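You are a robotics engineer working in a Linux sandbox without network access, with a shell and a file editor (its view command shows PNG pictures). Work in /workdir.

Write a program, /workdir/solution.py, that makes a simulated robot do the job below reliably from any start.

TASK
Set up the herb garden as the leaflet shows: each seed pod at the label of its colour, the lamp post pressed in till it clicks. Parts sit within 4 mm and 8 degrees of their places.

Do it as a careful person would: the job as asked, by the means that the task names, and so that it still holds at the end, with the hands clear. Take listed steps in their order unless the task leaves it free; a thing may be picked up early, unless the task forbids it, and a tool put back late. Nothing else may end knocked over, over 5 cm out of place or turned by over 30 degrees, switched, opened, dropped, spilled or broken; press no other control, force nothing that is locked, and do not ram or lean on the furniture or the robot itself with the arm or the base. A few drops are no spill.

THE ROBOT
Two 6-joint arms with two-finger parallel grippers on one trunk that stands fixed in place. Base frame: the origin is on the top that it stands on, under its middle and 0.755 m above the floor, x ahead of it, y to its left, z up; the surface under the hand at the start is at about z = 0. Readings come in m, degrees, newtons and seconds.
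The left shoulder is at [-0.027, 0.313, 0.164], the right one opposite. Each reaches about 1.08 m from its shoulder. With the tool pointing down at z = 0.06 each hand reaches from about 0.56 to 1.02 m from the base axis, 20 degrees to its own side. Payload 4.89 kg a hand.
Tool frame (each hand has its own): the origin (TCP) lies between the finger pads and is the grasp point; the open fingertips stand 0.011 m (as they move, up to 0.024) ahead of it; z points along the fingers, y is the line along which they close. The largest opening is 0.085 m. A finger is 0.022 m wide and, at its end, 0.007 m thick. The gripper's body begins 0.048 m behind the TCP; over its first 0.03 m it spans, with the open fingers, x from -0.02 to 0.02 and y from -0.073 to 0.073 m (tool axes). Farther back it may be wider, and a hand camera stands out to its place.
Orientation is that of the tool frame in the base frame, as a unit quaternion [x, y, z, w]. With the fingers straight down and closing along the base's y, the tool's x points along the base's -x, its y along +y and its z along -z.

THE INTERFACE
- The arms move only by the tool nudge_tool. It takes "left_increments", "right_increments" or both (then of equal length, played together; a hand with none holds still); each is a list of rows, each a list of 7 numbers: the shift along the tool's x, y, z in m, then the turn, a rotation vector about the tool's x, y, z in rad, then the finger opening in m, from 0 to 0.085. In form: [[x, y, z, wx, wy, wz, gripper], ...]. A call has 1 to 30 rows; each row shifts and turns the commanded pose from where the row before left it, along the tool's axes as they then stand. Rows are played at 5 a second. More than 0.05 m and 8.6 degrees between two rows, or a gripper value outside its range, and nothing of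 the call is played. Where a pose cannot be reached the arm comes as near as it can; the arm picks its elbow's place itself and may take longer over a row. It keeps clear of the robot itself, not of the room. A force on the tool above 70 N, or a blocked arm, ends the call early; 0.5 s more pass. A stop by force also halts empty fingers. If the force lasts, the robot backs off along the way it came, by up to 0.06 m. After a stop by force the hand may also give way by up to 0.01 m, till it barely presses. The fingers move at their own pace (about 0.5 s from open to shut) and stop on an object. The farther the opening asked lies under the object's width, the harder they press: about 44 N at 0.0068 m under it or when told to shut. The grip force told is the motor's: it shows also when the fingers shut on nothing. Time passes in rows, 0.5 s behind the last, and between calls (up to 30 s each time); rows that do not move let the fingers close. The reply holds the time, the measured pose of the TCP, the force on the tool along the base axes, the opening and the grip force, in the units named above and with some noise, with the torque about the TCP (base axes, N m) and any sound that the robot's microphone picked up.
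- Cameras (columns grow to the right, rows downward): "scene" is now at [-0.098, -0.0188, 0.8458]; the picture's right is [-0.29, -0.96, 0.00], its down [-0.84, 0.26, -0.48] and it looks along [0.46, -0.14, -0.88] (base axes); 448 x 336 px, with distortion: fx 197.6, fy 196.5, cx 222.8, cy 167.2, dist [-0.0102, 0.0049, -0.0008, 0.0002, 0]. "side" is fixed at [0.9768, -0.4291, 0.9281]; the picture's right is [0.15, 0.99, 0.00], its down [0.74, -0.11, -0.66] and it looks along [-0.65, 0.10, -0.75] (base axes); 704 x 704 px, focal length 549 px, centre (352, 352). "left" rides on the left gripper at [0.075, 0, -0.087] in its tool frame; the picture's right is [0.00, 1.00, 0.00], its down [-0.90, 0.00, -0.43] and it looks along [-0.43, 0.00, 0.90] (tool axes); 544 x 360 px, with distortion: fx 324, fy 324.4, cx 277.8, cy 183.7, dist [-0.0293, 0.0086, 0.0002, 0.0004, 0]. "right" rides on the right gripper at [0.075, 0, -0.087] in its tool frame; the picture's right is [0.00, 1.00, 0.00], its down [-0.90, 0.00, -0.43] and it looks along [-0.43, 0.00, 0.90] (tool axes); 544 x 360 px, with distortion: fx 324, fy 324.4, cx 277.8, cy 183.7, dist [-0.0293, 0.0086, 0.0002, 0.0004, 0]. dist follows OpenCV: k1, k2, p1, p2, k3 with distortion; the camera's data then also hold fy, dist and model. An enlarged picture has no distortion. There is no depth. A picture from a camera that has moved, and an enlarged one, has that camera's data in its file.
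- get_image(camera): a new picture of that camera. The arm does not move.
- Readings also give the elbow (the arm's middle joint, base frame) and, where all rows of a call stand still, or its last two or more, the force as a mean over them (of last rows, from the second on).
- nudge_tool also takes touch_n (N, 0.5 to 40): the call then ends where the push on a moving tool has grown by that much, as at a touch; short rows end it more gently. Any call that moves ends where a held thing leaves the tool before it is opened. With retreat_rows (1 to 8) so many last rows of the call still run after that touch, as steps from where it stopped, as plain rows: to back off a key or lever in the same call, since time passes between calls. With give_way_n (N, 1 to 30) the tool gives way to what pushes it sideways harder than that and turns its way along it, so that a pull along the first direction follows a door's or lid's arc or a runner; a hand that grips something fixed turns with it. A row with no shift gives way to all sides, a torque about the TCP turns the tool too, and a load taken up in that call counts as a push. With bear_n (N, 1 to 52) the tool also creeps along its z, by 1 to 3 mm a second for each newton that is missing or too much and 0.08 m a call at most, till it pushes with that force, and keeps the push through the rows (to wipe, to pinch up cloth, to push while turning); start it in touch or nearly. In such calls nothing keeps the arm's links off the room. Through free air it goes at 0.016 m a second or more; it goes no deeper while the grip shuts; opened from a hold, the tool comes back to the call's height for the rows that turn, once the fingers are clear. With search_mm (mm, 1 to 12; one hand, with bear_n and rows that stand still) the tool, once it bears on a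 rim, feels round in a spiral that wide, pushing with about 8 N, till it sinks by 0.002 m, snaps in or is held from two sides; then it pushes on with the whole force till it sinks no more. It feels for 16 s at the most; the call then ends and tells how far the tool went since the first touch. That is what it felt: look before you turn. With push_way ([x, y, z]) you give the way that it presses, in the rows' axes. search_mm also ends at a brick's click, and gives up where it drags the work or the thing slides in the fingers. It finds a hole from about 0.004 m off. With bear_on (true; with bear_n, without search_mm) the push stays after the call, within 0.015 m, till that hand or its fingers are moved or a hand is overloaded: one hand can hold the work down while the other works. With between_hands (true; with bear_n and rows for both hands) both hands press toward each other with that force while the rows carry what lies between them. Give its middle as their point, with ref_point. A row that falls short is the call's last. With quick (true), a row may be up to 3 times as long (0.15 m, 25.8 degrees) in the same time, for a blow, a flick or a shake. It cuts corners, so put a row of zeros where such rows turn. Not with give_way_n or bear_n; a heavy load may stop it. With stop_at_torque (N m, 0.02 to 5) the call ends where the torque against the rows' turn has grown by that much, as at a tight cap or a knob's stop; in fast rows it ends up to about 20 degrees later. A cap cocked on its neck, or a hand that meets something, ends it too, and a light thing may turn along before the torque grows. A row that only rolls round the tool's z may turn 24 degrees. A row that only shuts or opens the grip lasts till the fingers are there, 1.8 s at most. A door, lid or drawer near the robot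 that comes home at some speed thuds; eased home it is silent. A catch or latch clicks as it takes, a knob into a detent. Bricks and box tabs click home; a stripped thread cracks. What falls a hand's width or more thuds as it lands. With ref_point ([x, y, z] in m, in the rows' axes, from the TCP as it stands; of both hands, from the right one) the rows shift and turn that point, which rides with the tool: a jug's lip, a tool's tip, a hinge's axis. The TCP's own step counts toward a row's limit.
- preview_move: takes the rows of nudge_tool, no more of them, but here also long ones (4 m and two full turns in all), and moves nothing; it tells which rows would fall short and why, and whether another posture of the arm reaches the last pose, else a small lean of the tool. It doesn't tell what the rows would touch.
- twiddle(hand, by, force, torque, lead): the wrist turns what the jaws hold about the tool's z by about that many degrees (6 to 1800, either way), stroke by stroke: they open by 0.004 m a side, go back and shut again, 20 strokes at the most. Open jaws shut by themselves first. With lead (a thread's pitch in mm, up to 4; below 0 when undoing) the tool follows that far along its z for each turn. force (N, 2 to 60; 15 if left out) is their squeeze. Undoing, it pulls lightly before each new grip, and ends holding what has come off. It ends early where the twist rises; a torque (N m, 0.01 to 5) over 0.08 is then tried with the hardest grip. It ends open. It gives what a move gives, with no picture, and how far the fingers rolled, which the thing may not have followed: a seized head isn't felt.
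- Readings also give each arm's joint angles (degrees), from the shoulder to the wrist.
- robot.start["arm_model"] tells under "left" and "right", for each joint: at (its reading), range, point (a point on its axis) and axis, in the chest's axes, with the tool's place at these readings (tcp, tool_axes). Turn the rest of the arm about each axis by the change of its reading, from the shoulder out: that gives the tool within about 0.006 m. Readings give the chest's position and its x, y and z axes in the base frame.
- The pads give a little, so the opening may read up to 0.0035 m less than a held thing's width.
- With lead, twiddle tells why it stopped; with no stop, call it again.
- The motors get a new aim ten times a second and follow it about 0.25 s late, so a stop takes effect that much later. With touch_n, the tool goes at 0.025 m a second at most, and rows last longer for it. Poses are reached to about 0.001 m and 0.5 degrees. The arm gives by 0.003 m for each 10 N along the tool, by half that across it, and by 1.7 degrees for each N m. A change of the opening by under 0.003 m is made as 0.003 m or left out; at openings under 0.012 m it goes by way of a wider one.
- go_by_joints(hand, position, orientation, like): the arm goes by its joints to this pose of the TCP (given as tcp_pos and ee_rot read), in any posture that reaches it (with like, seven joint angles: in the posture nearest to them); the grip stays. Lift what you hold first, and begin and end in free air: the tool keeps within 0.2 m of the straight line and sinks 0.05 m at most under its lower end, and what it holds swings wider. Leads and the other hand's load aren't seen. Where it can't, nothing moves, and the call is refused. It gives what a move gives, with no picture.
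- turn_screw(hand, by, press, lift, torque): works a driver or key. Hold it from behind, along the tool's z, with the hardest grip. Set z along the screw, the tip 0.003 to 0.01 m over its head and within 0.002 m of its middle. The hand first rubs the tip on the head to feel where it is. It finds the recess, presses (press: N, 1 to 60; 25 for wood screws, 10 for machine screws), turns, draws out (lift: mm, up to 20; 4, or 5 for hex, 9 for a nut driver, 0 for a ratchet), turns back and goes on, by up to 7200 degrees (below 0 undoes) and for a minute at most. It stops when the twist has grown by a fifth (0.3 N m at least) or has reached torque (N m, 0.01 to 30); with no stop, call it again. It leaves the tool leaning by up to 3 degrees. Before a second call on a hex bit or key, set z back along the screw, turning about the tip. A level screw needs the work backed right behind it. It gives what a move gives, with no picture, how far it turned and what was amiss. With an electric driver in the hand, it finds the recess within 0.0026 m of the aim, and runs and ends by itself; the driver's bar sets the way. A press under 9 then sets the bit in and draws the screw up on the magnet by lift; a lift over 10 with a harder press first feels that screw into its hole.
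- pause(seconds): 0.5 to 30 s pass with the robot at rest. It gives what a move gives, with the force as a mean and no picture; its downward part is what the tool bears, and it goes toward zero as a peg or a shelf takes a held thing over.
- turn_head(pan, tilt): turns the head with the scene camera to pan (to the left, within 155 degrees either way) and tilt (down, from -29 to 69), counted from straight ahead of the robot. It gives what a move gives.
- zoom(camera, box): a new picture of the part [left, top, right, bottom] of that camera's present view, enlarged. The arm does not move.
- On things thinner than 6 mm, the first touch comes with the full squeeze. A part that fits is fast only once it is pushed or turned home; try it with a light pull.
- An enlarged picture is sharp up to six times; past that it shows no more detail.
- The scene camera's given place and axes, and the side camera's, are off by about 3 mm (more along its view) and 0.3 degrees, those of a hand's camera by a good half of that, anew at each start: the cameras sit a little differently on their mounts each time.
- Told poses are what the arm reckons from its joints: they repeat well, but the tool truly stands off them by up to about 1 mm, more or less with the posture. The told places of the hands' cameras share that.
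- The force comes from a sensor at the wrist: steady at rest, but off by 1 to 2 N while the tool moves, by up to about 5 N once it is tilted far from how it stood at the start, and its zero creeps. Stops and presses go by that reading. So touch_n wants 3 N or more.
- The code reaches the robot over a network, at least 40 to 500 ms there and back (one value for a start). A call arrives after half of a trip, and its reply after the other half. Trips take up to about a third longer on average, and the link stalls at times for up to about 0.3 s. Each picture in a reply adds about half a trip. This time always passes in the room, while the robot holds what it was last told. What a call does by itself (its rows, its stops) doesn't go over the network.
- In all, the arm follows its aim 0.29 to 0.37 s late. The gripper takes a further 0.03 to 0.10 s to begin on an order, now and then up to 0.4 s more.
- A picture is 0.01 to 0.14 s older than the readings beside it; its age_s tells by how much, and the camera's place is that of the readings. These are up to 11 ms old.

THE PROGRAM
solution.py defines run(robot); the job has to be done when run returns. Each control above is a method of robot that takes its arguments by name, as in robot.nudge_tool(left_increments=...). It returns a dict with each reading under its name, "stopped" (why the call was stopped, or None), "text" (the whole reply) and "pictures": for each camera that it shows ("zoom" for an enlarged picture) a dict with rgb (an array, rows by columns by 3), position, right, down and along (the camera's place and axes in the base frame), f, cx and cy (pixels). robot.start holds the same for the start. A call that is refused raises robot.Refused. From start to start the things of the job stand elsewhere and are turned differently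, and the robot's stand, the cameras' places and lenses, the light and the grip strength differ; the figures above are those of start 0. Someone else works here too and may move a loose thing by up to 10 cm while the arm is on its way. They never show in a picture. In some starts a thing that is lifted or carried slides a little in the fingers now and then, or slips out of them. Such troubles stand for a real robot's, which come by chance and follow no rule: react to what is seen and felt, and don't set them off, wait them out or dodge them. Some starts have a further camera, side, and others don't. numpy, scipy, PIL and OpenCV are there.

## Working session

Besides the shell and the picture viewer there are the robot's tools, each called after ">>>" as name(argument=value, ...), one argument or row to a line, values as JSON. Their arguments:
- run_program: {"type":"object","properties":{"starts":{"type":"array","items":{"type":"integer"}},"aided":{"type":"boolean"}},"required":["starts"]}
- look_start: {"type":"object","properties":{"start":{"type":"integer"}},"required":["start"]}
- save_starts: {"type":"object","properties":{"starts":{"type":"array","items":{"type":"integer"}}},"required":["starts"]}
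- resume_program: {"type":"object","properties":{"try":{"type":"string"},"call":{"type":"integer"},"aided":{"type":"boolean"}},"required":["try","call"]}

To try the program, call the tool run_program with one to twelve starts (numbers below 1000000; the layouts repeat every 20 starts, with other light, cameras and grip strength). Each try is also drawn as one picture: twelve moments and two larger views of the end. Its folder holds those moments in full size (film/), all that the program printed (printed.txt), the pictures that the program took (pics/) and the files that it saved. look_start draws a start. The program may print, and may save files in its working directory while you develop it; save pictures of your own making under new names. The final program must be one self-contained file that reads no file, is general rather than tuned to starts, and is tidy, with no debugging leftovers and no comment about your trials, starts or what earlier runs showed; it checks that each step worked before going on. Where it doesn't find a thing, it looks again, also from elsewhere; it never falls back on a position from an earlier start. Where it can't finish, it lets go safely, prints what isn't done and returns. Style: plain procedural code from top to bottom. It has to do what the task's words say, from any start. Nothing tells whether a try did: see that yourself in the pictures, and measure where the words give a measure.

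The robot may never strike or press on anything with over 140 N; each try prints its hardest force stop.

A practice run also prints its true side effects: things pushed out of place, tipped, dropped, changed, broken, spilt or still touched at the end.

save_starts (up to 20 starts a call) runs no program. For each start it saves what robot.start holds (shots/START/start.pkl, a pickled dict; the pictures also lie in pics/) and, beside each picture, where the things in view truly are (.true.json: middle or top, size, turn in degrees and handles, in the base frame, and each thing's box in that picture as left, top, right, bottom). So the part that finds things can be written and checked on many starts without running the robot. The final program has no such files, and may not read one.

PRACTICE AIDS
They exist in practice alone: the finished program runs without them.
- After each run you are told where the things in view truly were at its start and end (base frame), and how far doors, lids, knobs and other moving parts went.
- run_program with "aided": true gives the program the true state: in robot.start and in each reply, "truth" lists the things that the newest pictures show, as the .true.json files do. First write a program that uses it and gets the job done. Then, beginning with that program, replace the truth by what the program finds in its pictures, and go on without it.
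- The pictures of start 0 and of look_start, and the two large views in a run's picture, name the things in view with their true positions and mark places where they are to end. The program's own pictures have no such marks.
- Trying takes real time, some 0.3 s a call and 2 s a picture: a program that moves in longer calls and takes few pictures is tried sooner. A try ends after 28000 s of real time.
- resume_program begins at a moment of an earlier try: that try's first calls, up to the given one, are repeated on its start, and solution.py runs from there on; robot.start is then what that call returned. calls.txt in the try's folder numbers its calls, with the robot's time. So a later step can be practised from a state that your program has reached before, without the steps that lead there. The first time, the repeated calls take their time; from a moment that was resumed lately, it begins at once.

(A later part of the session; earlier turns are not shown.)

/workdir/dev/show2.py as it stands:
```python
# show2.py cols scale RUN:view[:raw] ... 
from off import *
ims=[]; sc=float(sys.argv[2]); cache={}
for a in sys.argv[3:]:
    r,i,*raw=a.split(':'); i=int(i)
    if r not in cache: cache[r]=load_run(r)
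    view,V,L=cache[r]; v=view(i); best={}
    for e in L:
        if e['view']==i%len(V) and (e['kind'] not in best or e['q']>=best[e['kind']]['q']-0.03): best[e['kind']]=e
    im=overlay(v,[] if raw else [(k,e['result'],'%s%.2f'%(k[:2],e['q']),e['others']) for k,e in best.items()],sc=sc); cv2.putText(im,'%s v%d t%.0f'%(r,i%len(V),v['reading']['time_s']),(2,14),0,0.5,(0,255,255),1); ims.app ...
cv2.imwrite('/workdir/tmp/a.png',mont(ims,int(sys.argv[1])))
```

View /workdir/tmp/a.png

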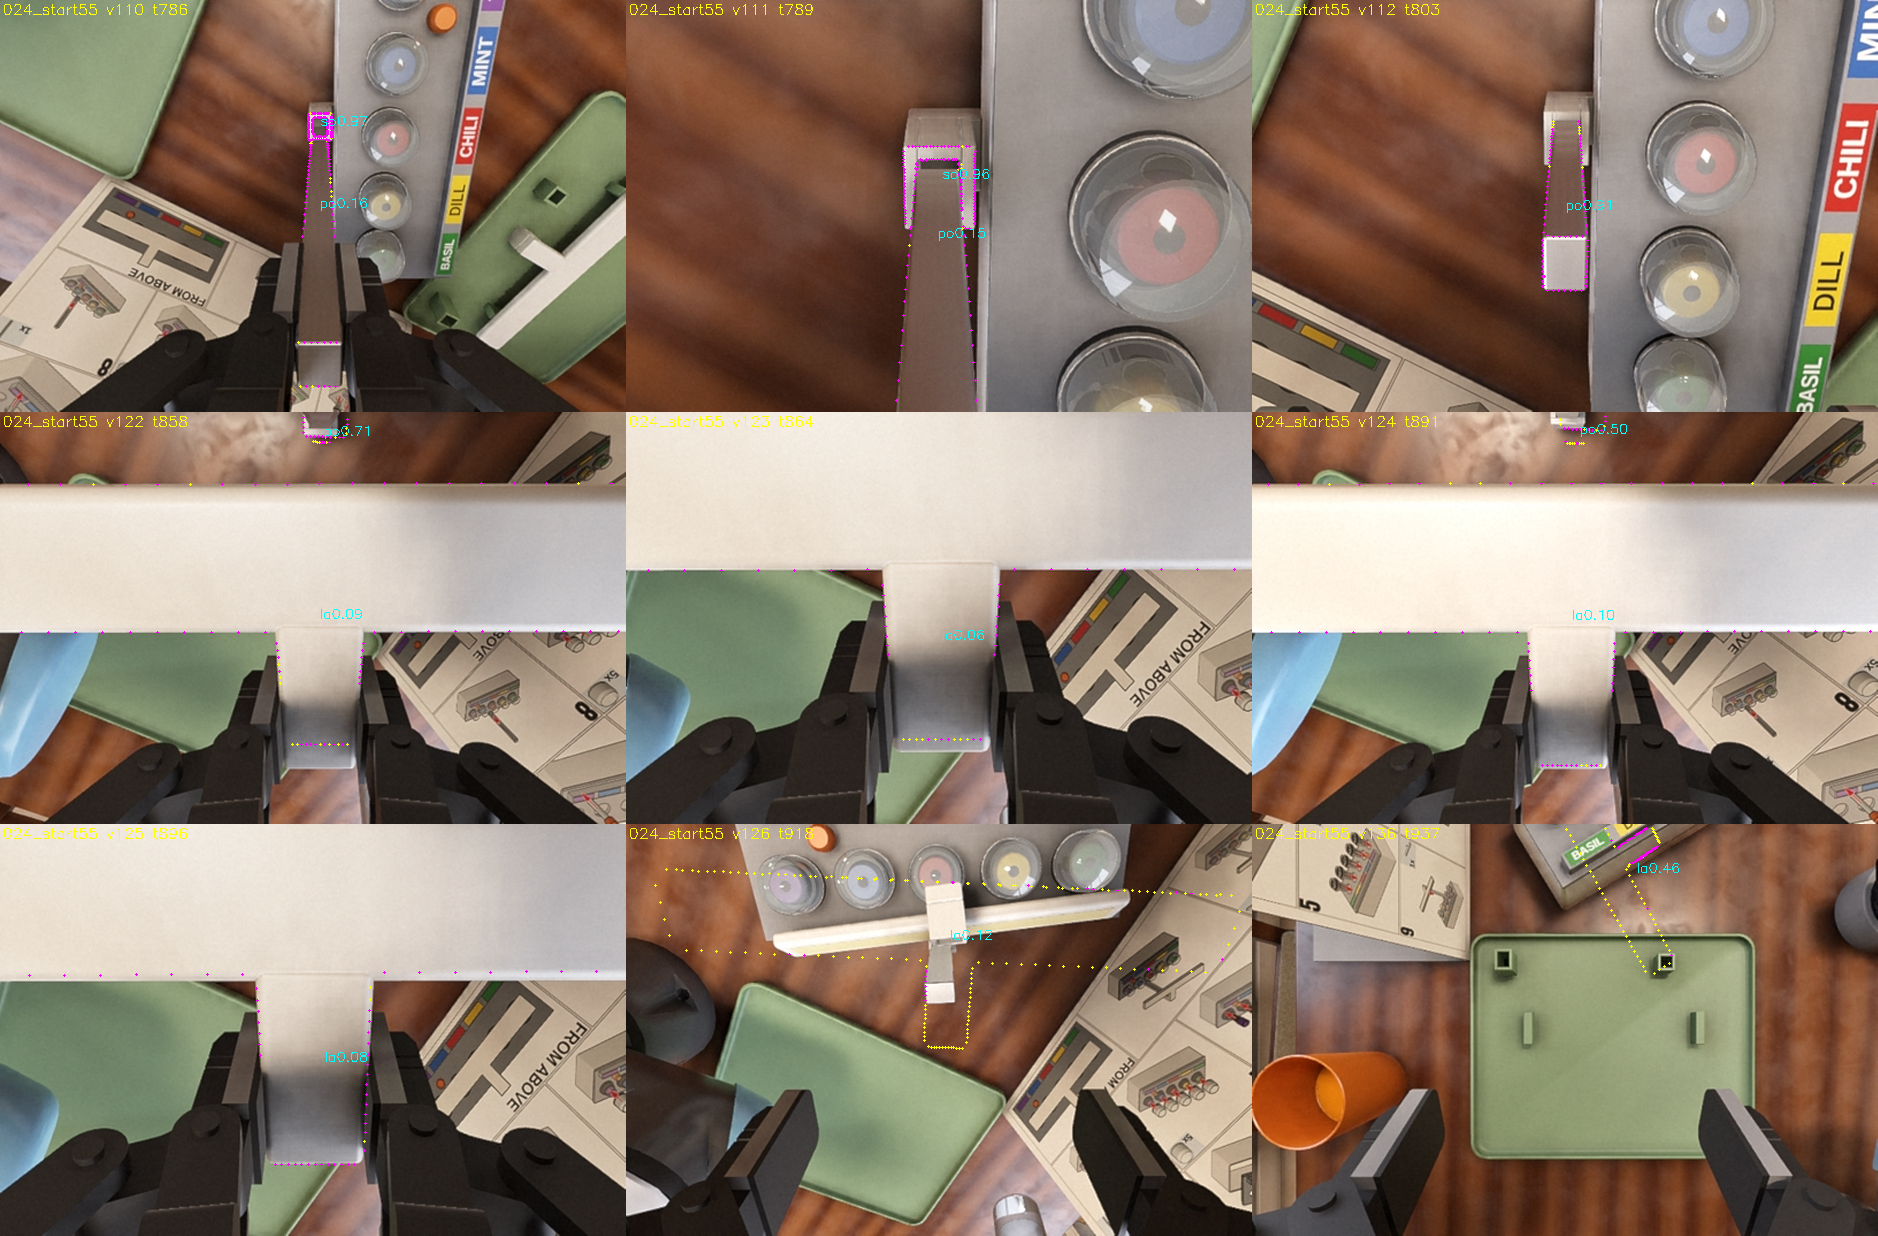

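```bash
cd /workdir && for r in runs/024_start*; do echo "== $r"; awk '/^lamp/{f=1} f' $r/log.txt | grep -E "plan lamp|sight post|in hand|felt|  at |check|thud|slipped" | tail -n +6 | cut -c1-150 | head -14; done
```

```text
== runs/024_start42
  . plan lamp at [375.51  87.82   7.1 ] cost -8.55 depth 14.31 tilts 9.99 10.06 turns 113.4 -126.95 refused 0 (v125 t1028)
  . in hand [ 0.35  0.06  0.1   0.04  0.05 -0.12] 0.12 (v127 t1058)
  . sight post [-0.52  0.2  -0.    0.01 -0.01 -0.08] 0.52 (v127 t1058)
  . in hand [-0.26 -0.4   0.07 -0.01  0.03 -0.04] 0.12 (v128 t1060)
  . sight post [-0.24 -0.15 -0.   -0.02  0.01 -0.06] 0.66 (v128 t1060)
  .   at 18 [ 0.25 -0.08 17.89 -0.09 -0.12 -0.11] [-1.0, -0.1, -0.6] (v128 t1068)
  .   at 4 [ 0.45 -0.1   3.19 -0.09 -0.12 -0.11] [-0.5, -0.5, -0.3] (v128 t1070)
  .   at -3 [ 0.37  0.3   0.09 -0.09 -0.12 -0.11] [-1.1, -0.3, 0.8] (v128 t1072)
  . check [ 0.76 -0.47 -0.08  0.03  0.01  0.6 ] 0.76 (v129 t1078)
== runs/024_start44
  . plan lamp at [375.79  88.46   6.52] cost -11.31 depth 16.0 tilts 0.0 0.02 turns 118.91 -43.67 refused 0 (v123 t880)
  . in hand [ 0.36  0.31  0.14  0.14  0.05 -0.35] 0.14 (v125 t904)
  . sight post [-0.09  0.18 -0.    0.02  0.01 -1.27] 0.38 (v125 t904)
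  . in hand [-0.4  -0.17  0.06 -0.02 -0.01  0.03] 0.13 (v126 t906)
  . sight post [-0.48  0.68 -0.   -0.02  0.03  1.11] 0.46 (v126 t906)
  .   at 18 [ 0.48 -0.05 22.04 -0.06 -0.2  -0.2 ] [-0.9, -0.2, 0.5] (v126 t913)
  .   felt [-0.52 -0.19 -0.16 -0.07 -0.36 -0.36] [-0.7, -0.1, 1.5] (v126 t918)
  .   at -3 [-0.52 -0.19 -0.16 -0.07 -0.36 -0.36] [-0.5, 0.0, 0.8] (v126 t920)
  . check [-0.11  0.04 -0.13  0.03  0.   -0.79] 0.69 (v127 t925)
== runs/024_start45
  . plan lamp at [375.4   87.52   5.95] cost -8.53 depth 14.31 tilts 10.01 10.05 turns 113.46 -128.16 refused 0 (v120 t831)
  . in hand [ 0.57 -0.79  0.19 -0.02  0.08 -0.07] 0.16 (v122 t859)
  . sight post [ 0.12 -0.32 -0.   -0.04 -0.   -0.47] 0.65 (v122 t859)
  . in hand [-0.14 -0.33  0.17 -0.06  0.04  0.01] 0.15 (v123 t860)
  . sight post [ 0.15 -0.12 -0.   -0.06  0.01  0.74] 0.63 (v123 t860)
  .   at 18 [-0.27 -0.01 22.12  0.23  0.07 -0.04] [-0.1, 0.1, 0.2] (v123 t868)
  .   felt [-0.68  0.16 -0.2   0.12 -0.04 -0.17] [-0.2, -0.5, -0.2] (v123 t874)
  .   at -3 [-0.68  0.16 -0.2   0.12 -0.04 -0.17] [0.2, 0.0, -0.1] (v123 t876)
  . check [-0.29  0.38 -0.11  0.03  0.02 -0.16] 0.66 (v124 t881)
== runs/024_start47
  . plan lamp at [375.84  87.27   6.9 ] cost -11.51 depth 16.0 tilts 0.0 0.03 turns 119.02 -9.15 refused 0 (v147 t1219)
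  . in hand [0.18 0.7  0.16 0.02 0.07 0.02] 0.16 (v149 t1243)
  . sight post [ 0.36  0.55 -0.01 -0.    0.    1.69] 0.5 (v149 t1243)
  . in hand [-0.07  0.2   0.13  0.09  0.02 -0.21] 0.15 (v150 t1244)
  . sight post [-0.25  0.02 -0.01 -0.03  0.03 -0.14] 0.66 (v150 t1244)
  .   at 18 [ 0.71 -0.4  18.17  0.   -0.32 -0.02] [-0.1, -1.0, -0.6] (v150 t1252)
  .   at 4 [ 0.72 -0.17  3.57  0.   -0.32 -0.02] [0.6, -0.3, -0.7] (v150 t1253)
  .   at -3 [ 0.46 -0.26 -0.03  0.   -0.32 -0.02] [-0.1, -0.5, -0.1] (v150 t1256)
  . check [ 0.08 -0.43 -0.19  0.04  0.   -0.99] 0.73 (v151 t1260)
== runs/024_start48
  . plan lamp at [375.07  88.28   5.34] cost -11.24 depth 16.0 tilts 0.01 0.07 turns 118.62 -50.4 refused 0 (v125 t1089)
  . in hand [-0.2   0.33  0.13  0.05  0.08 -0.17] 0.16 (v127 t1118)
  . sight post [-1.25  0.07  0.    0.04 -0.02  0.42] 0.45 (v127 t1118)
  . in hand [-0.15  0.48  0.09  0.12 -0.01 -0.14] 0.16 (v128 t1120)
  . sight post [ 0.2  -0.65 -0.   -0.05  0.   -0.07] 0.58 (v128 t1120)
  .   at 18 [ 0.17  0.42 21.76  0.01  0.18  0.07] [-0.3, -0.4, 0.7] (v128 t1129)
  .   felt [ 0.54  0.16 -0.01  0.25  0.12  0.07] [-0.3, -0.5, 1.1] (v128 t1134)
  .   at -3 [ 0.56  0.06 -0.01  0.25  0.12  0.07] [-0.3, -0.4, 1.1] (v128 t1136)
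  . check [ 0.51  0.38 -0.13  0.03 -0.03  1.14] 0.78 (v129 t1142)
== runs/024_start51
  . plan lamp at [361.8  100.44   5.89] cost -11.52 depth 16.0 tilts 0.01 0.01 turns 115.89 -12.7 refused 0 (v131 t1145)
  . in hand [-1.33 -0.25 -0.06 -0.09 -0.05  0.2 ] 0.14 (v133 t1170)
  . sight post [ 0.5   0.39 -0.    0.03  0.03  1.56] 0.51 (v133 t1170)
  . in hand [ 0.33 -0.15  0.11 -0.03  0.03  0.09] 0.12 (v134 t1172)
  . sight post [-0.43 -0.18 -0.    0.01  0.02 -2.46] 0.64 (v134 t1172)
  .   at 18 [ 0.36  0.59 18.04  0.25 -0.01  0.16] [1.1, -0.1, -0.6] (v134 t1180)
  .   at 4 [ 0.42  0.44  3.84  0.25 -0.01  0.16] [0.5, 0.6, -1.2] (v134 t1182)
  .   at -3 [ 0.51  0.62  0.24  0.25 -0.01  0.16] [1.2, 0.8, 0.3] (v134 t1184)
  . check [ 0.8  -0.27 -0.17  0.03 -0.01  0.39] 0.74 (v135 t1190)
== runs/024_start52
  . plan lamp at [373.51  87.46   6.51] cost -12.65 depth 16.0 tilts 0.01 0.02 turns 118.83 130.18 refused 0 (v122 t894)
  . in hand [ 0.04  1.07  0.07  0.1   0.04 -0.04] 0.18 (v124 t918)
  . sight post [ 1.22 -0.08 -0.01 -0.01 -0.    0.38] 0.55 (v124 t918)
  . in hand [ 0.09  0.08  0.03  0.04 -0.01  0.03] 0.16 (v125 t919)
  . sight post [ 0.07 -0.11 -0.    0.   -0.02  0.32] 0.53 (v125 t919)
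  .   at 18 [-0.03  0.35 22.16  0.08 -0.15 -0.05] [-0.4, 0.8, 0.7] (v125 t926)
  .   felt [-0.36  0.24  0.29  0.36 -0.35 -0.3 ] [0.0, 0.8, 0.7] (v125 t942)
  .   at -3 [-0.33  0.14  0.29  0.36 -0.35 -0.3 ] [-0.4, 0.7, 0.6] (v125 t944)
  . check [-0.36 -0.41 -0.06  0.02  0.01 -0.76] 0.72 (v126 t949)
== runs/024_start53
  . plan lamp at [374.67  88.58   6.03] cost -11.45 depth 16.0 tilts 0.01 0.04 turns 118.77 -25.03 refused 0 (v122 t1080)
  . in hand [ 1.17  0.49  0.16 -0.03  0.07  0.26] 0.14 (v124 t1107)
  . sight post [ 0.52  0.33 -0.    0.03  0.02  1.01] 0.53 (v124 t1107)
  . in hand [-0.02 -0.27  0.12 -0.04  0.02 -0.03] 0.12 (v125 t1109)
  . sight post [-0.42 -2.93 -0.   -0.07  0.02  0.45] 0.65 (v125 t1109)
  .   at 18 [ 0.24 -0.25 21.98 -0.17 -0.17  0.43] [-0.5, -1.1, 0.8] (v125 t1118)
  .   felt [ 0.12  1.98 -0.15  0.33 -0.09 -0.07] [0.1, -0.4, 0.7] (v125 t1124)
  .   at -3 [ 0.04  2.   -0.15  0.36  0.07 -0.07] [-0.1, -0.7, 0.6] (v125 t1126)
  . check [ 0.49  2.63 -0.15  0.03 -0.   -0.67] 0.69 (v126 t1131)
== runs/024_start54
  . plan lamp at [375.33  88.16   6.72] cost -8.5 depth 14.31 tilts 10.0 9.93 turns 113.2 -132.44 refused 0 (v122 t836)
  . in hand [ 0.75 -1.09  0.22 -0.05  0.09  0.07] 0.17 (v124 t863)
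  . sight post [-1.29  0.42 -0.   -0.05 -0.02 -0.26] 0.62 (v124 t863)
  . in hand [ 0.22 -0.3   0.17 -0.09  0.05 -0.04] 0.16 (v125 t865)
  . sight post [-0.06 -0.52 -0.01 -0.09  0.01  1.3 ] 0.77 (v125 t865)
  .   at 18 [ 0.17 -0.28 18.2  -0.11  0.01 -0.01] [-0.1, -0.7, -0.4] (v125 t872)
  .   at 4 [ 0.36 -0.02  3.7  -0.11  0.01 -0.01] [0.2, -0.6, 0.1] (v125 t873)
  .   at -3 [ 0.46 -0.2   0.   -0.11  0.01 -0.01] [-0.2, -0.4, 0.8] (v125 t875)
  . check [ 0.38 -0.21 -0.12  0.03 -0.   -0.45] 0.76 (v126 t880)
== runs/024_start55
  . plan lamp at [325.62  86.82   6.52] cost -5.04 depth 16.0 tilts 0.0 0.05 turns -57.61 -4.23 refused 0 (v120 t831)
  . in hand [ 0.02 -0.24 -0.04 -0.05 -0.53  0.12] 0.22 (v122 t858)
  . sight post [-2.51  9.53 -0.01  0.04 -0.   -1.97] 0.71 (v122 t858)
  . in hand [ 0.31 -0.27 -0.19 -0.02 -0.4  -0.03] 0.14 (v123 t864)
  . sight post [ 0.  0.  0.  0. -0. -0.] 0.0 (v123 t864)
  .   at 18 [-0.   -0.24 22.12 -0.11  0.25  0.  ] [-0.5, 0.0, 1.0] (v123 t870)
  .   felt [-3.23  0.49 21.94  0.1   0.1  -1.17] [-1.2, 2.9, 7.1] (v123 t888)
  . in hand [-0.31 -0.03  0.03  0.02 -0.07  0.04] 0.22 (v124 t891)
  . sight post [-5.06  7.11 -0.01  0.01 -0.01 -1.37] 0.5 (v124 t891)
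  . in hand [ 0.06 -0.26  0.11  0.02 -0.08  0.09] 0.17 (v125 t896)
  . sight post [ 0. -0.  0. -0. -0. -0.] 0.0 (v125 t896)
  .   at 18 [-0.06 -0.37 18.38 -0.07  0.14 -0.08] [-0.8, -0.1, 0.0] (v125 t903)
  .   at 4 [ 0.56 -0.2  15.67 -0.13  0.24 -0.09] [-0.4, -0.3, 2.3] (v125 t904)
  .   felt [ 4.42  1.34 -0.33 -0.11 -0.02 -0.08] [-0.4, -0.5, 1.8] (v125 t912)
== runs/024_start56
  . plan lamp at [374.18  88.19   6.01] cost -8.51 depth 14.31 tilts 10.01 10.02 turns 113.44 -129.53 refused 0 (v120 t835)
  . in hand [ 0.72 -0.48  0.08 -0.01  0.05  0.02] 0.15 (v122 t863)
  . sight post [-0.17  0.29 -0.   -0.04  0.01  0.41] 0.64 (v122 t863)
  . in hand [-0.15 -0.36  0.11 -0.07  0.03 -0.04] 0.15 (v123 t864)
  . sight post [-0.31  0.   -0.    0.02  0.01 -0.56] 0.76 (v123 t864)
  .   at 18 [-0.07  0.14 18.28 -0.11 -0.17  0.11] [-0.9, 0.6, -0.3] (v123 t872)
  .   at 4 [-0.16  0.24  3.68 -0.11 -0.17  0.11] [-0.9, 0.4, 0.0] (v123 t873)
  .   at -3 [ 0.14  0.11 -0.2   0.01 -0.17  0.11] [-1.4, 0.5, 1.0] (v123 t876)
  . check [ 0.7  -0.26 -0.13  0.03 -0.01 -0.38] 0.73 (v124 t880)
== runs/024_start57
  . plan lamp at [362.15  89.95   6.13] cost -12.6 depth 16.0 tilts 0.0 0.03 turns 117.45 163.52 refused 0 (v120 t803)
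  . in hand [-0.09  0.91  0.16 -0.03  0.07  0.32] 0.17 (v122 t825)
  . sight post [ 0.32  1.32 -0.    0.03 -0.    0.18] 0.61 (v122 t825)
  . in hand [ 0.01  0.35  0.12  0.15  0.02 -0.15] 0.16 (v123 t827)
  . sight post [-0.14  0.17 -0.    0.03 -0.01  0.08] 0.65 (v123 t827)
  .   at 18 [ 0.15  0.63 22.16  0.16 -0.06 -0.42] [-0.5, -0.2, 0.7] (v123 t834)
  .   felt [-0.43  0.18  0.06 -0.85 -0.21  0.15] [-1.6, 0.0, 0.7] (v123 t842)
  .   at -3 [-0.47  0.08  0.16 -0.85 -0.21  0.15] [-1.4, 0.0, 0.6] (v123 t843)
  . check [-0.57 -0.42 -0.16  0.04  0.    0.29] 0.86 (v124 t848)
```

```bash
cd /workdir/dev && python3 show2.py 3 1.15 024_start53:124 024_start53:125 024_start53:125:raw 024_start44:125 024_start44:126 024_start44:127 024_start54:124 024_start54:125 024_start54:126
```

```text
(no output)
```

View /workdir/tmp/a.png

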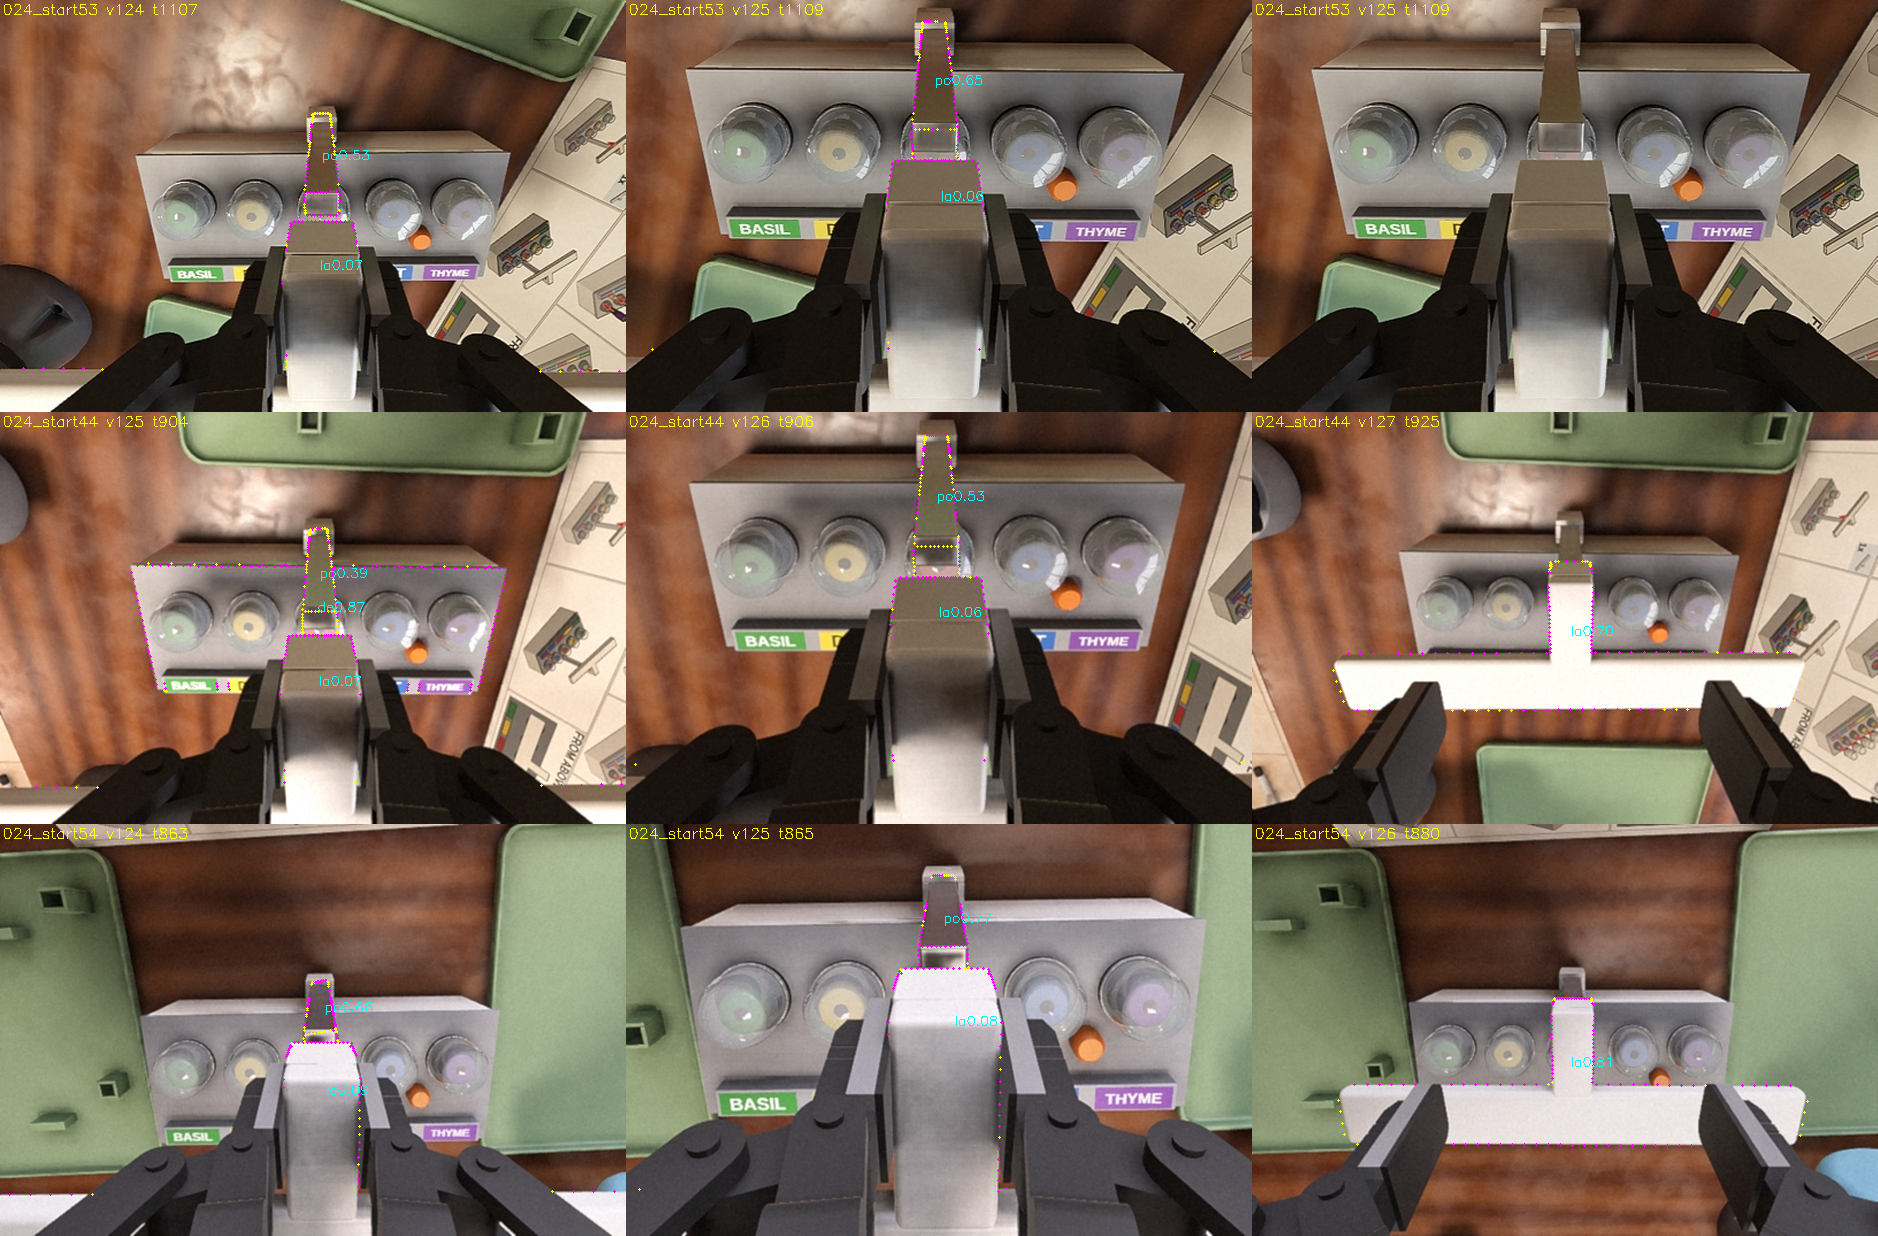

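```bash
cd /workdir && cat dev/digest.py; python3 dev/digest.py 024 | cut -c1-220 | head -80; grep -c "slipped" runs/024_start*/log.txt; grep -c "SLID" runs/024_start*/log.txt; grep -c "fallen" runs/024_start*/log.txt;  grep -c " garden" runs/024_start*/log.txt
```

```text
# digest.py RUNPREFIX : irregular lines and ranges of the qualities
import sys,re,glob,collections
stats=collections.defaultdict(list)
for d in sorted(glob.glob('/workdir/runs/%s*'%sys.argv[1]),key=lambda d:int(d.split('start')[-1])):
    try: L=open(d+'/log.txt').read().split('\n')
    except FileNotFoundError: print(d,'NO LOG'); continue
    step=''; ev=collections.defaultdict(list); n=collections.Counter()
    for l in L:
        if re.match(r'[a-z]',l): step=l; kind=l.split()[0]
        m=re.match(r'  \. (sight \w+|check|hover \w+|in hand).* ([\d.]+) \(v(\d+)',l)
        if m:
            key=kind+':'+m[1]; q=float(m[2]); stats[key].append(q)
            if m[1]!='in hand' and q<0.56: ev[step].append('%s %.2f v%s'%(m[1],q,m[3]))
        v=re.search(r'\(v(\d+)',l); v='v'+v[1] if v else ''
        if 'SLID' in l: ev[step].append('SLID'+re.sub(r'\s+',' ',re.search(r'SLID (\[.*?\])',l)[1])+v)
        if 'slipped' in l: ev[step].append('FELL')
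        if 'SABOTAGE' in l: ev[step].append('SAB')
        if '. fallen' in l: ev[step].append('fallen?'+v)
        if '. examine' in l: ev[step].append('exam(%s)'%' '.join(l.split(']')[1].split()[1:6:2]+l.split(']')[1].split()[4:6])+v)
        if '. no plan' in l: ev[step].append('noplan')
        if '. plan' in l:
            t=re.search(r'tilts (\S+) (\S+)',l)
            if max(float(t[1]),float(t[2]))>31: ev[step].append('tilts %.0f/%.0f'%(float(t[1]),float(t[2])))
            r=int(re.search(r'refused (\d+)',l)[1])
            if r>3: ev[step].append('refused%d'%r)
        if 'felt' in l: ev[step].append('felt')
        if re.search(r'heard: (?!snap$)',l): ev[step].append(re.search(r'heard: [a-z, ]+',l)[0])
        if 'heard: snap' in l: ev[step].append('snap%s'%re.search(r', ([-\d.]+)\] ',l)[1])
        if 'stopped' in l and not re.search('TOUCH|left the tool|it sank',l): ev[step].append('STOP '+l.split('stopped')[1][:60])
        if '. way' in l:
            n[step]+=1
            if n[step]>1: ev[step].append('again')
    print(d.split('/')[-1],L[-2][:80],'|',L[-3][:60] if 'Stopped' in L[-3] else '')
    for s,e in ev.items(): print('    ',s+':',' '.join(e)[:int(sys.argv[2]) if len(sys.argv)>2 else 300])
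print(' | '.join('%s %.2f-%.2f'%(k,min(v),max(v)) for k,v in stats.items()))
024_start42 The herb garden is set up. | 
     pod 2: FELL fallen?v61 exam(0.13 7.73 True 0.87 True)v63 again
     dome 1: sight basket 0.45 v85 sight basket 0.45 v86
     dome 2: sight basket 0.53 v91
     dome 3: sight basket 0.55 v97
     dome 4: sight basket 0.54 v103
     dome 5: sight basket 0.47 v109
     post: snap10.6
     lamp: sight post 0.52 v127
024_start44 The herb garden is set up. | 
     basket 4: hover basket 0.00 v43
     dome 1: sight basket 0.40 v83 sight basket 0.47 v84
     dome 2: sight basket 0.49 v89 sight basket 0.55 v90
     dome 3: sight basket 0.47 v95 sight basket 0.48 v96
     dome 4: sight basket 0.43 v101 sight basket 0.46 v102
     dome 5: sight basket 0.47 v107
     post: snap23.8
     lamp: sight post 0.38 v125 sight post 0.46 v126 felt
024_start45 The herb garden is set up. | 
     dome 1: sight basket 0.39 v80 sight basket 0.39 v81
     dome 2: sight basket 0.43 v86 sight basket 0.54 v87
     dome 3: SLID[ 0.04 -0.26 -4.28 -0.03 -0.92 0. ]v92 sight basket 0.47 v92 sight basket 0.51 v93
     dome 4: sight basket 0.52 v98
     dome 5: sight basket 0.39 v104 sight basket 0.52 v105
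     post: snap26.8
     lamp: felt
024_start47 The herb garden is set up. | 
     circulator: FELL fallen?v10 exam(159.27 7.9 True 0.69 True)v12 noplan noplan noplan noplan hover circulator 0.55 v13 again fallen?v15 exam(89.44 11.6 True 0.64 True)v17 noplan noplan noplan noplan fallen?v20 exam(92
     pod 2: SLID[ 0.49 0.39 -1.1 0.12 -0.48 0.03]v82
     pod 5: FELL fallen?v98 exam(85.41 5.62 True 0.85 True)v100 noplan tilts 35/50 again
     dome 1: sight basket 0.44 v107 sight basket 0.49 v108
     dome 2: sight basket 0.54 v113
     dome 3: sight basket 0.53 v119 sight basket 0.55 v120
     dome 4: sight basket 0.47 v125 sight basket 0.55 v126
     dome 5: sight basket 0.51 v131 sight basket 0.52 v132
     post: snap27.0
     lamp: sight post 0.50 v149
024_start48 The herb garden is set up. | 
     dome 1: sight basket 0.43 v80 sight basket 0.50 v81
     dome 2: sight basket 0.53 v86 sight basket 0.55 v87
     dome 3: FELL fallen?v93 exam(2.02 4.33 True 0.72 True)v95 again sight basket 0.43 v97 sight basket 0.50 v98
     dome 4: sight basket 0.51 v103 sight basket 0.43 v104
     dome 5: sight basket 0.49 v109 sight basket 0.53 v110
     post: SLID[ 0.9 -0.37 0.76 0.12 -1.18 -0.04]v116 snap14.5
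     lamp: sight post 0.45 v127 felt
024_start51 The herb garden is set up. | 
     circulator: FELL fallen?v9 exam(90.52 0.26 True 0.66 True)v11 noplan noplan tilts 41/50 again fallen?v15 exam(0.57 5.31 True 0.83 True)v17 again felt
     deck: sight tank 0.54 v25
     pod 2: SLID[ 0.42 -0.81 -0.03 0.02 1.05 0. ]v71
     dome 1: sight basket 0.44 v91 sight basket 0.44 v92
     dome 2: sight basket 0.55 v98
     dome 3: sight basket 0.48 v103
     dome 4: sight basket 0.44 v109 sight basket 0.50 v110
     dome 5: sight basket 0.41 v115 sight basket 0.55 v116
     post: snap19.6
     lamp: sight post 0.51 v133
024_start52 The herb garden is set up. | 
     circulator: felt again SLID[-0.28 -0.03 1.35 0.3 -4.16 -2.91]v10
     dome 1: sight basket 0.41 v82 sight basket 0.50 v83
     dome 2: sight basket 0.43 v88 sight basket 0.54 v89
     dome 3: sight basket 0.52 v94 sight basket 0.52 v95
     dome 4: sight basket 0.48 v100 sight basket 0.52 v101
     dome 5: sight basket 0.49 v106 sight basket 0.53 v107
     post: SLID[-0.17 0.18 -1.03 0.24 2.9 0.02]v112 felt snap18.6
     lamp: sight post 0.55 v124 sight post 0.53 v125 felt
024_start53 The herb garden is set up. | 
     circulator: felt again felt
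     deck: sight tank 0.51 v16
     dome 1: sight basket 0.44 v82 sight basket 0.47 v83
     dome 2: sight basket 0.43 v88 sight basket 0.49 v89
     dome 3: sight basket 0.50 v94 sight basket 0.55 v95
     dome 4: sight basket 0.52 v100 sight basket 0.52 v101
     dome 5: sight basket 0.51 v106 sight basket 0.55 v107
     post: snap26.1
     lamp: sight post 0.53 v124 felt
024_start54 The herb garden is set up. | 
     circulator: felt again SLID[ 0.13 -0.1 0.88 0.59 -5.74 -1.52]v11 felt
     pod 2: SLID[-0.75 0.26 1.01 0.04 1.34 0.01]v62
     dome 1: sight basket 0.44 v82 sight basket 0.42 v83
     dome 2: sight basket 0.50 v88 sight basket 0.53 v89
runs/024_start42/log.txt:1
runs/024_start44/log.txt:0
runs/024_start45/log.txt:0
runs/024_start47/log.txt:2
runs/024_start48/log.txt:1
runs/024_start51/log.txt:1
runs/024_start52/log.txt:0
runs/024_start53/log.txt:0
runs/024_start54/log.txt:0
runs/024_start55/log.txt:0
runs/024_start56/log.txt:0
runs/024_start57/log.txt:0
runs/024_start42/log.txt:0
runs/024_start44/log.txt:0
runs/024_start45/log.txt:1
runs/024_start47/log.txt:2
runs/024_start48/log.txt:1
runs/024_start51/log.txt:1
runs/024_start52/log.txt:2
runs/024_start53/log.txt:0
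runs/024_start54/log.txt:2
runs/024_start55/log.txt:1
runs/024_start56/log.txt:1
runs/024_start57/log.txt:2
runs/024_start42/log.txt:1
runs/024_start44/log.txt:0
runs/024_start45/log.txt:0
runs/024_start47/log.txt:5
runs/024_start48/log.txt:1
runs/024_start51/log.txt:2
runs/024_start52/log.txt:0
runs/024_start53/log.txt:0
runs/024_start54/log.txt:0
runs/024_start55/log.txt:9
runs/024_start56/log.txt:0
runs/024_start57/log.txt:0
runs/024_start42/log.txt:2
runs/024_start44/log.txt:2
runs/024_start45/log.txt:2
runs/024_start47/log.txt:3
runs/024_start48/log.txt:2
runs/024_start51/log.txt:2
runs/024_start52/log.txt:2
runs/024_start53/log.txt:2
runs/024_start54/log.txt:2
runs/024_start55/log.txt:1
runs/024_start56/log.txt:2
runs/024_start57/log.txt:2
```

```bash
cd /workdir && python3 dev/digest.py 024 700 | grep -v "^     dome .: sight basket [0-9. v]*\(sight basket [0-9. v]*\)\?$" | tail -32 | cut -c1-900; python3 dev/story.py 024_start47 circulator 20 | head -70
```

```text
     lamp: sight post 0.45 v127 felt
024_start51 The herb garden is set up. | 
     circulator: FELL fallen?v9 exam(90.52 0.26 True 0.66 True)v11 noplan noplan tilts 41/50 again fallen?v15 exam(0.57 5.31 True 0.83 True)v17 again felt
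     deck: sight tank 0.54 v25
     pod 2: SLID[ 0.42 -0.81 -0.03 0.02 1.05 0. ]v71
     post: snap19.6
     lamp: sight post 0.51 v133
024_start52 The herb garden is set up. | 
     circulator: felt again SLID[-0.28 -0.03 1.35 0.3 -4.16 -2.91]v10
     post: SLID[-0.17 0.18 -1.03 0.24 2.9 0.02]v112 felt snap18.6
     lamp: sight post 0.55 v124 sight post 0.53 v125 felt
024_start53 The herb garden is set up. | 
     circulator: felt again felt
     deck: sight tank 0.51 v16
     post: snap26.1
     lamp: sight post 0.53 v124 felt
024_start54 The herb garden is set up. | 
     circulator: felt again SLID[ 0.13 -0.1 0.88 0.59 -5.74 -1.52]v11 felt
     pod 2: SLID[-0.75 0.26 1.01 0.04 1.34 0.01]v62
     post: snap16.9
024_start55 Not done: lamp | Stopped: the lamp was not found.
     basket 3: SLID[-0.09 -0.42 -1.25 -0.59 -0.94 0.02]v39
     post: snap25.9
     lamp: sight post 0.00 v123 felt again sight post 0.50 v124 sight post 0.00 v125 felt heard: thud check 0.12 v126 check 0.17 v127 check 0.25 v128 fallen?v136 exam(6.5 86.5 True 0.16 True)v138 fallen?v139 fallen?v140 fallen?v141 exam(17.55 14.09 True 0.55 True)v143 fallen?v144 fallen?v145 fallen?v146 fallen?v147 fallen?v148
024_start56 The herb garden is set up. | 
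     pod 2: SLID[-0.04 0.59 0.14 0.02 1.3 0.01]v60
     post: snap27.0
024_start57 The herb garden is set up. | 
     gauge: SLID[ 0.05 1.01 -0.78 0.86 -0.87 -0. ]v19
     post: SLID[-0.34 1.25 0.58 0.33 0.32 0.08]v110 snap25.0
     lamp: felt
circulator:sight tank 0.80-0.93 | circulator:hover circulator 0.55-0.98 | circulator:in hand 0.23-0.41 | circulator:sight pen 0.60-0.95 | circulator:check 0.64-0.88 | deck:sight tank 0.51-1.00 | deck:hover deck 0.92-0.98 | deck:in hand 0.27-0.30 | deck:check 0.82-0.94 | gauge:sight deck 0.71-0.96 | gauge:hover gauge 0.66-0.87 | gauge:in hand 0.60-0.83 | gauge:check 0.75-0.98 | basket:sight deck 0.60-0.99 | basket:hover basket 0.00-0.89 | basket:in hand 0.43-0.69 | basket:check 0.74-0.92 | pod:sight deck 0.62-1.00 | pod:hover pod 0.90-1.00 | pod:in hand 0.38-0.81 | pod:check 0.71-0.95 | dome:sight deck 0.72-0.99 | dome:hover dome 0.68-0.90 | dome:in hand 0.56-1.09 | dome:sight basket 0.36-0.64 | dome:check 0.73-0.93 | post:sight deck 0.82-0.98 | post:hover post 0.69-0.81 | post:in hand 0.23-0.34 | post:sight socket 0.88-1.00 | post:check 0.68-0.91 | lamp:sight deck 0.72-0.98 | lamp:check 

circulator:  . garden [294.7 -165.3] 26.2 0.8 (v0 t4)  . garden [295.1 -165.1] 26.3 0.8 (v1 t9) NATURAL fallen(268,-224,65)85/0.8 (264,-215,65)95/0.7 (262,-226,21)150/0.7 v10 ex[259 -226 26]t159 l7 q
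```

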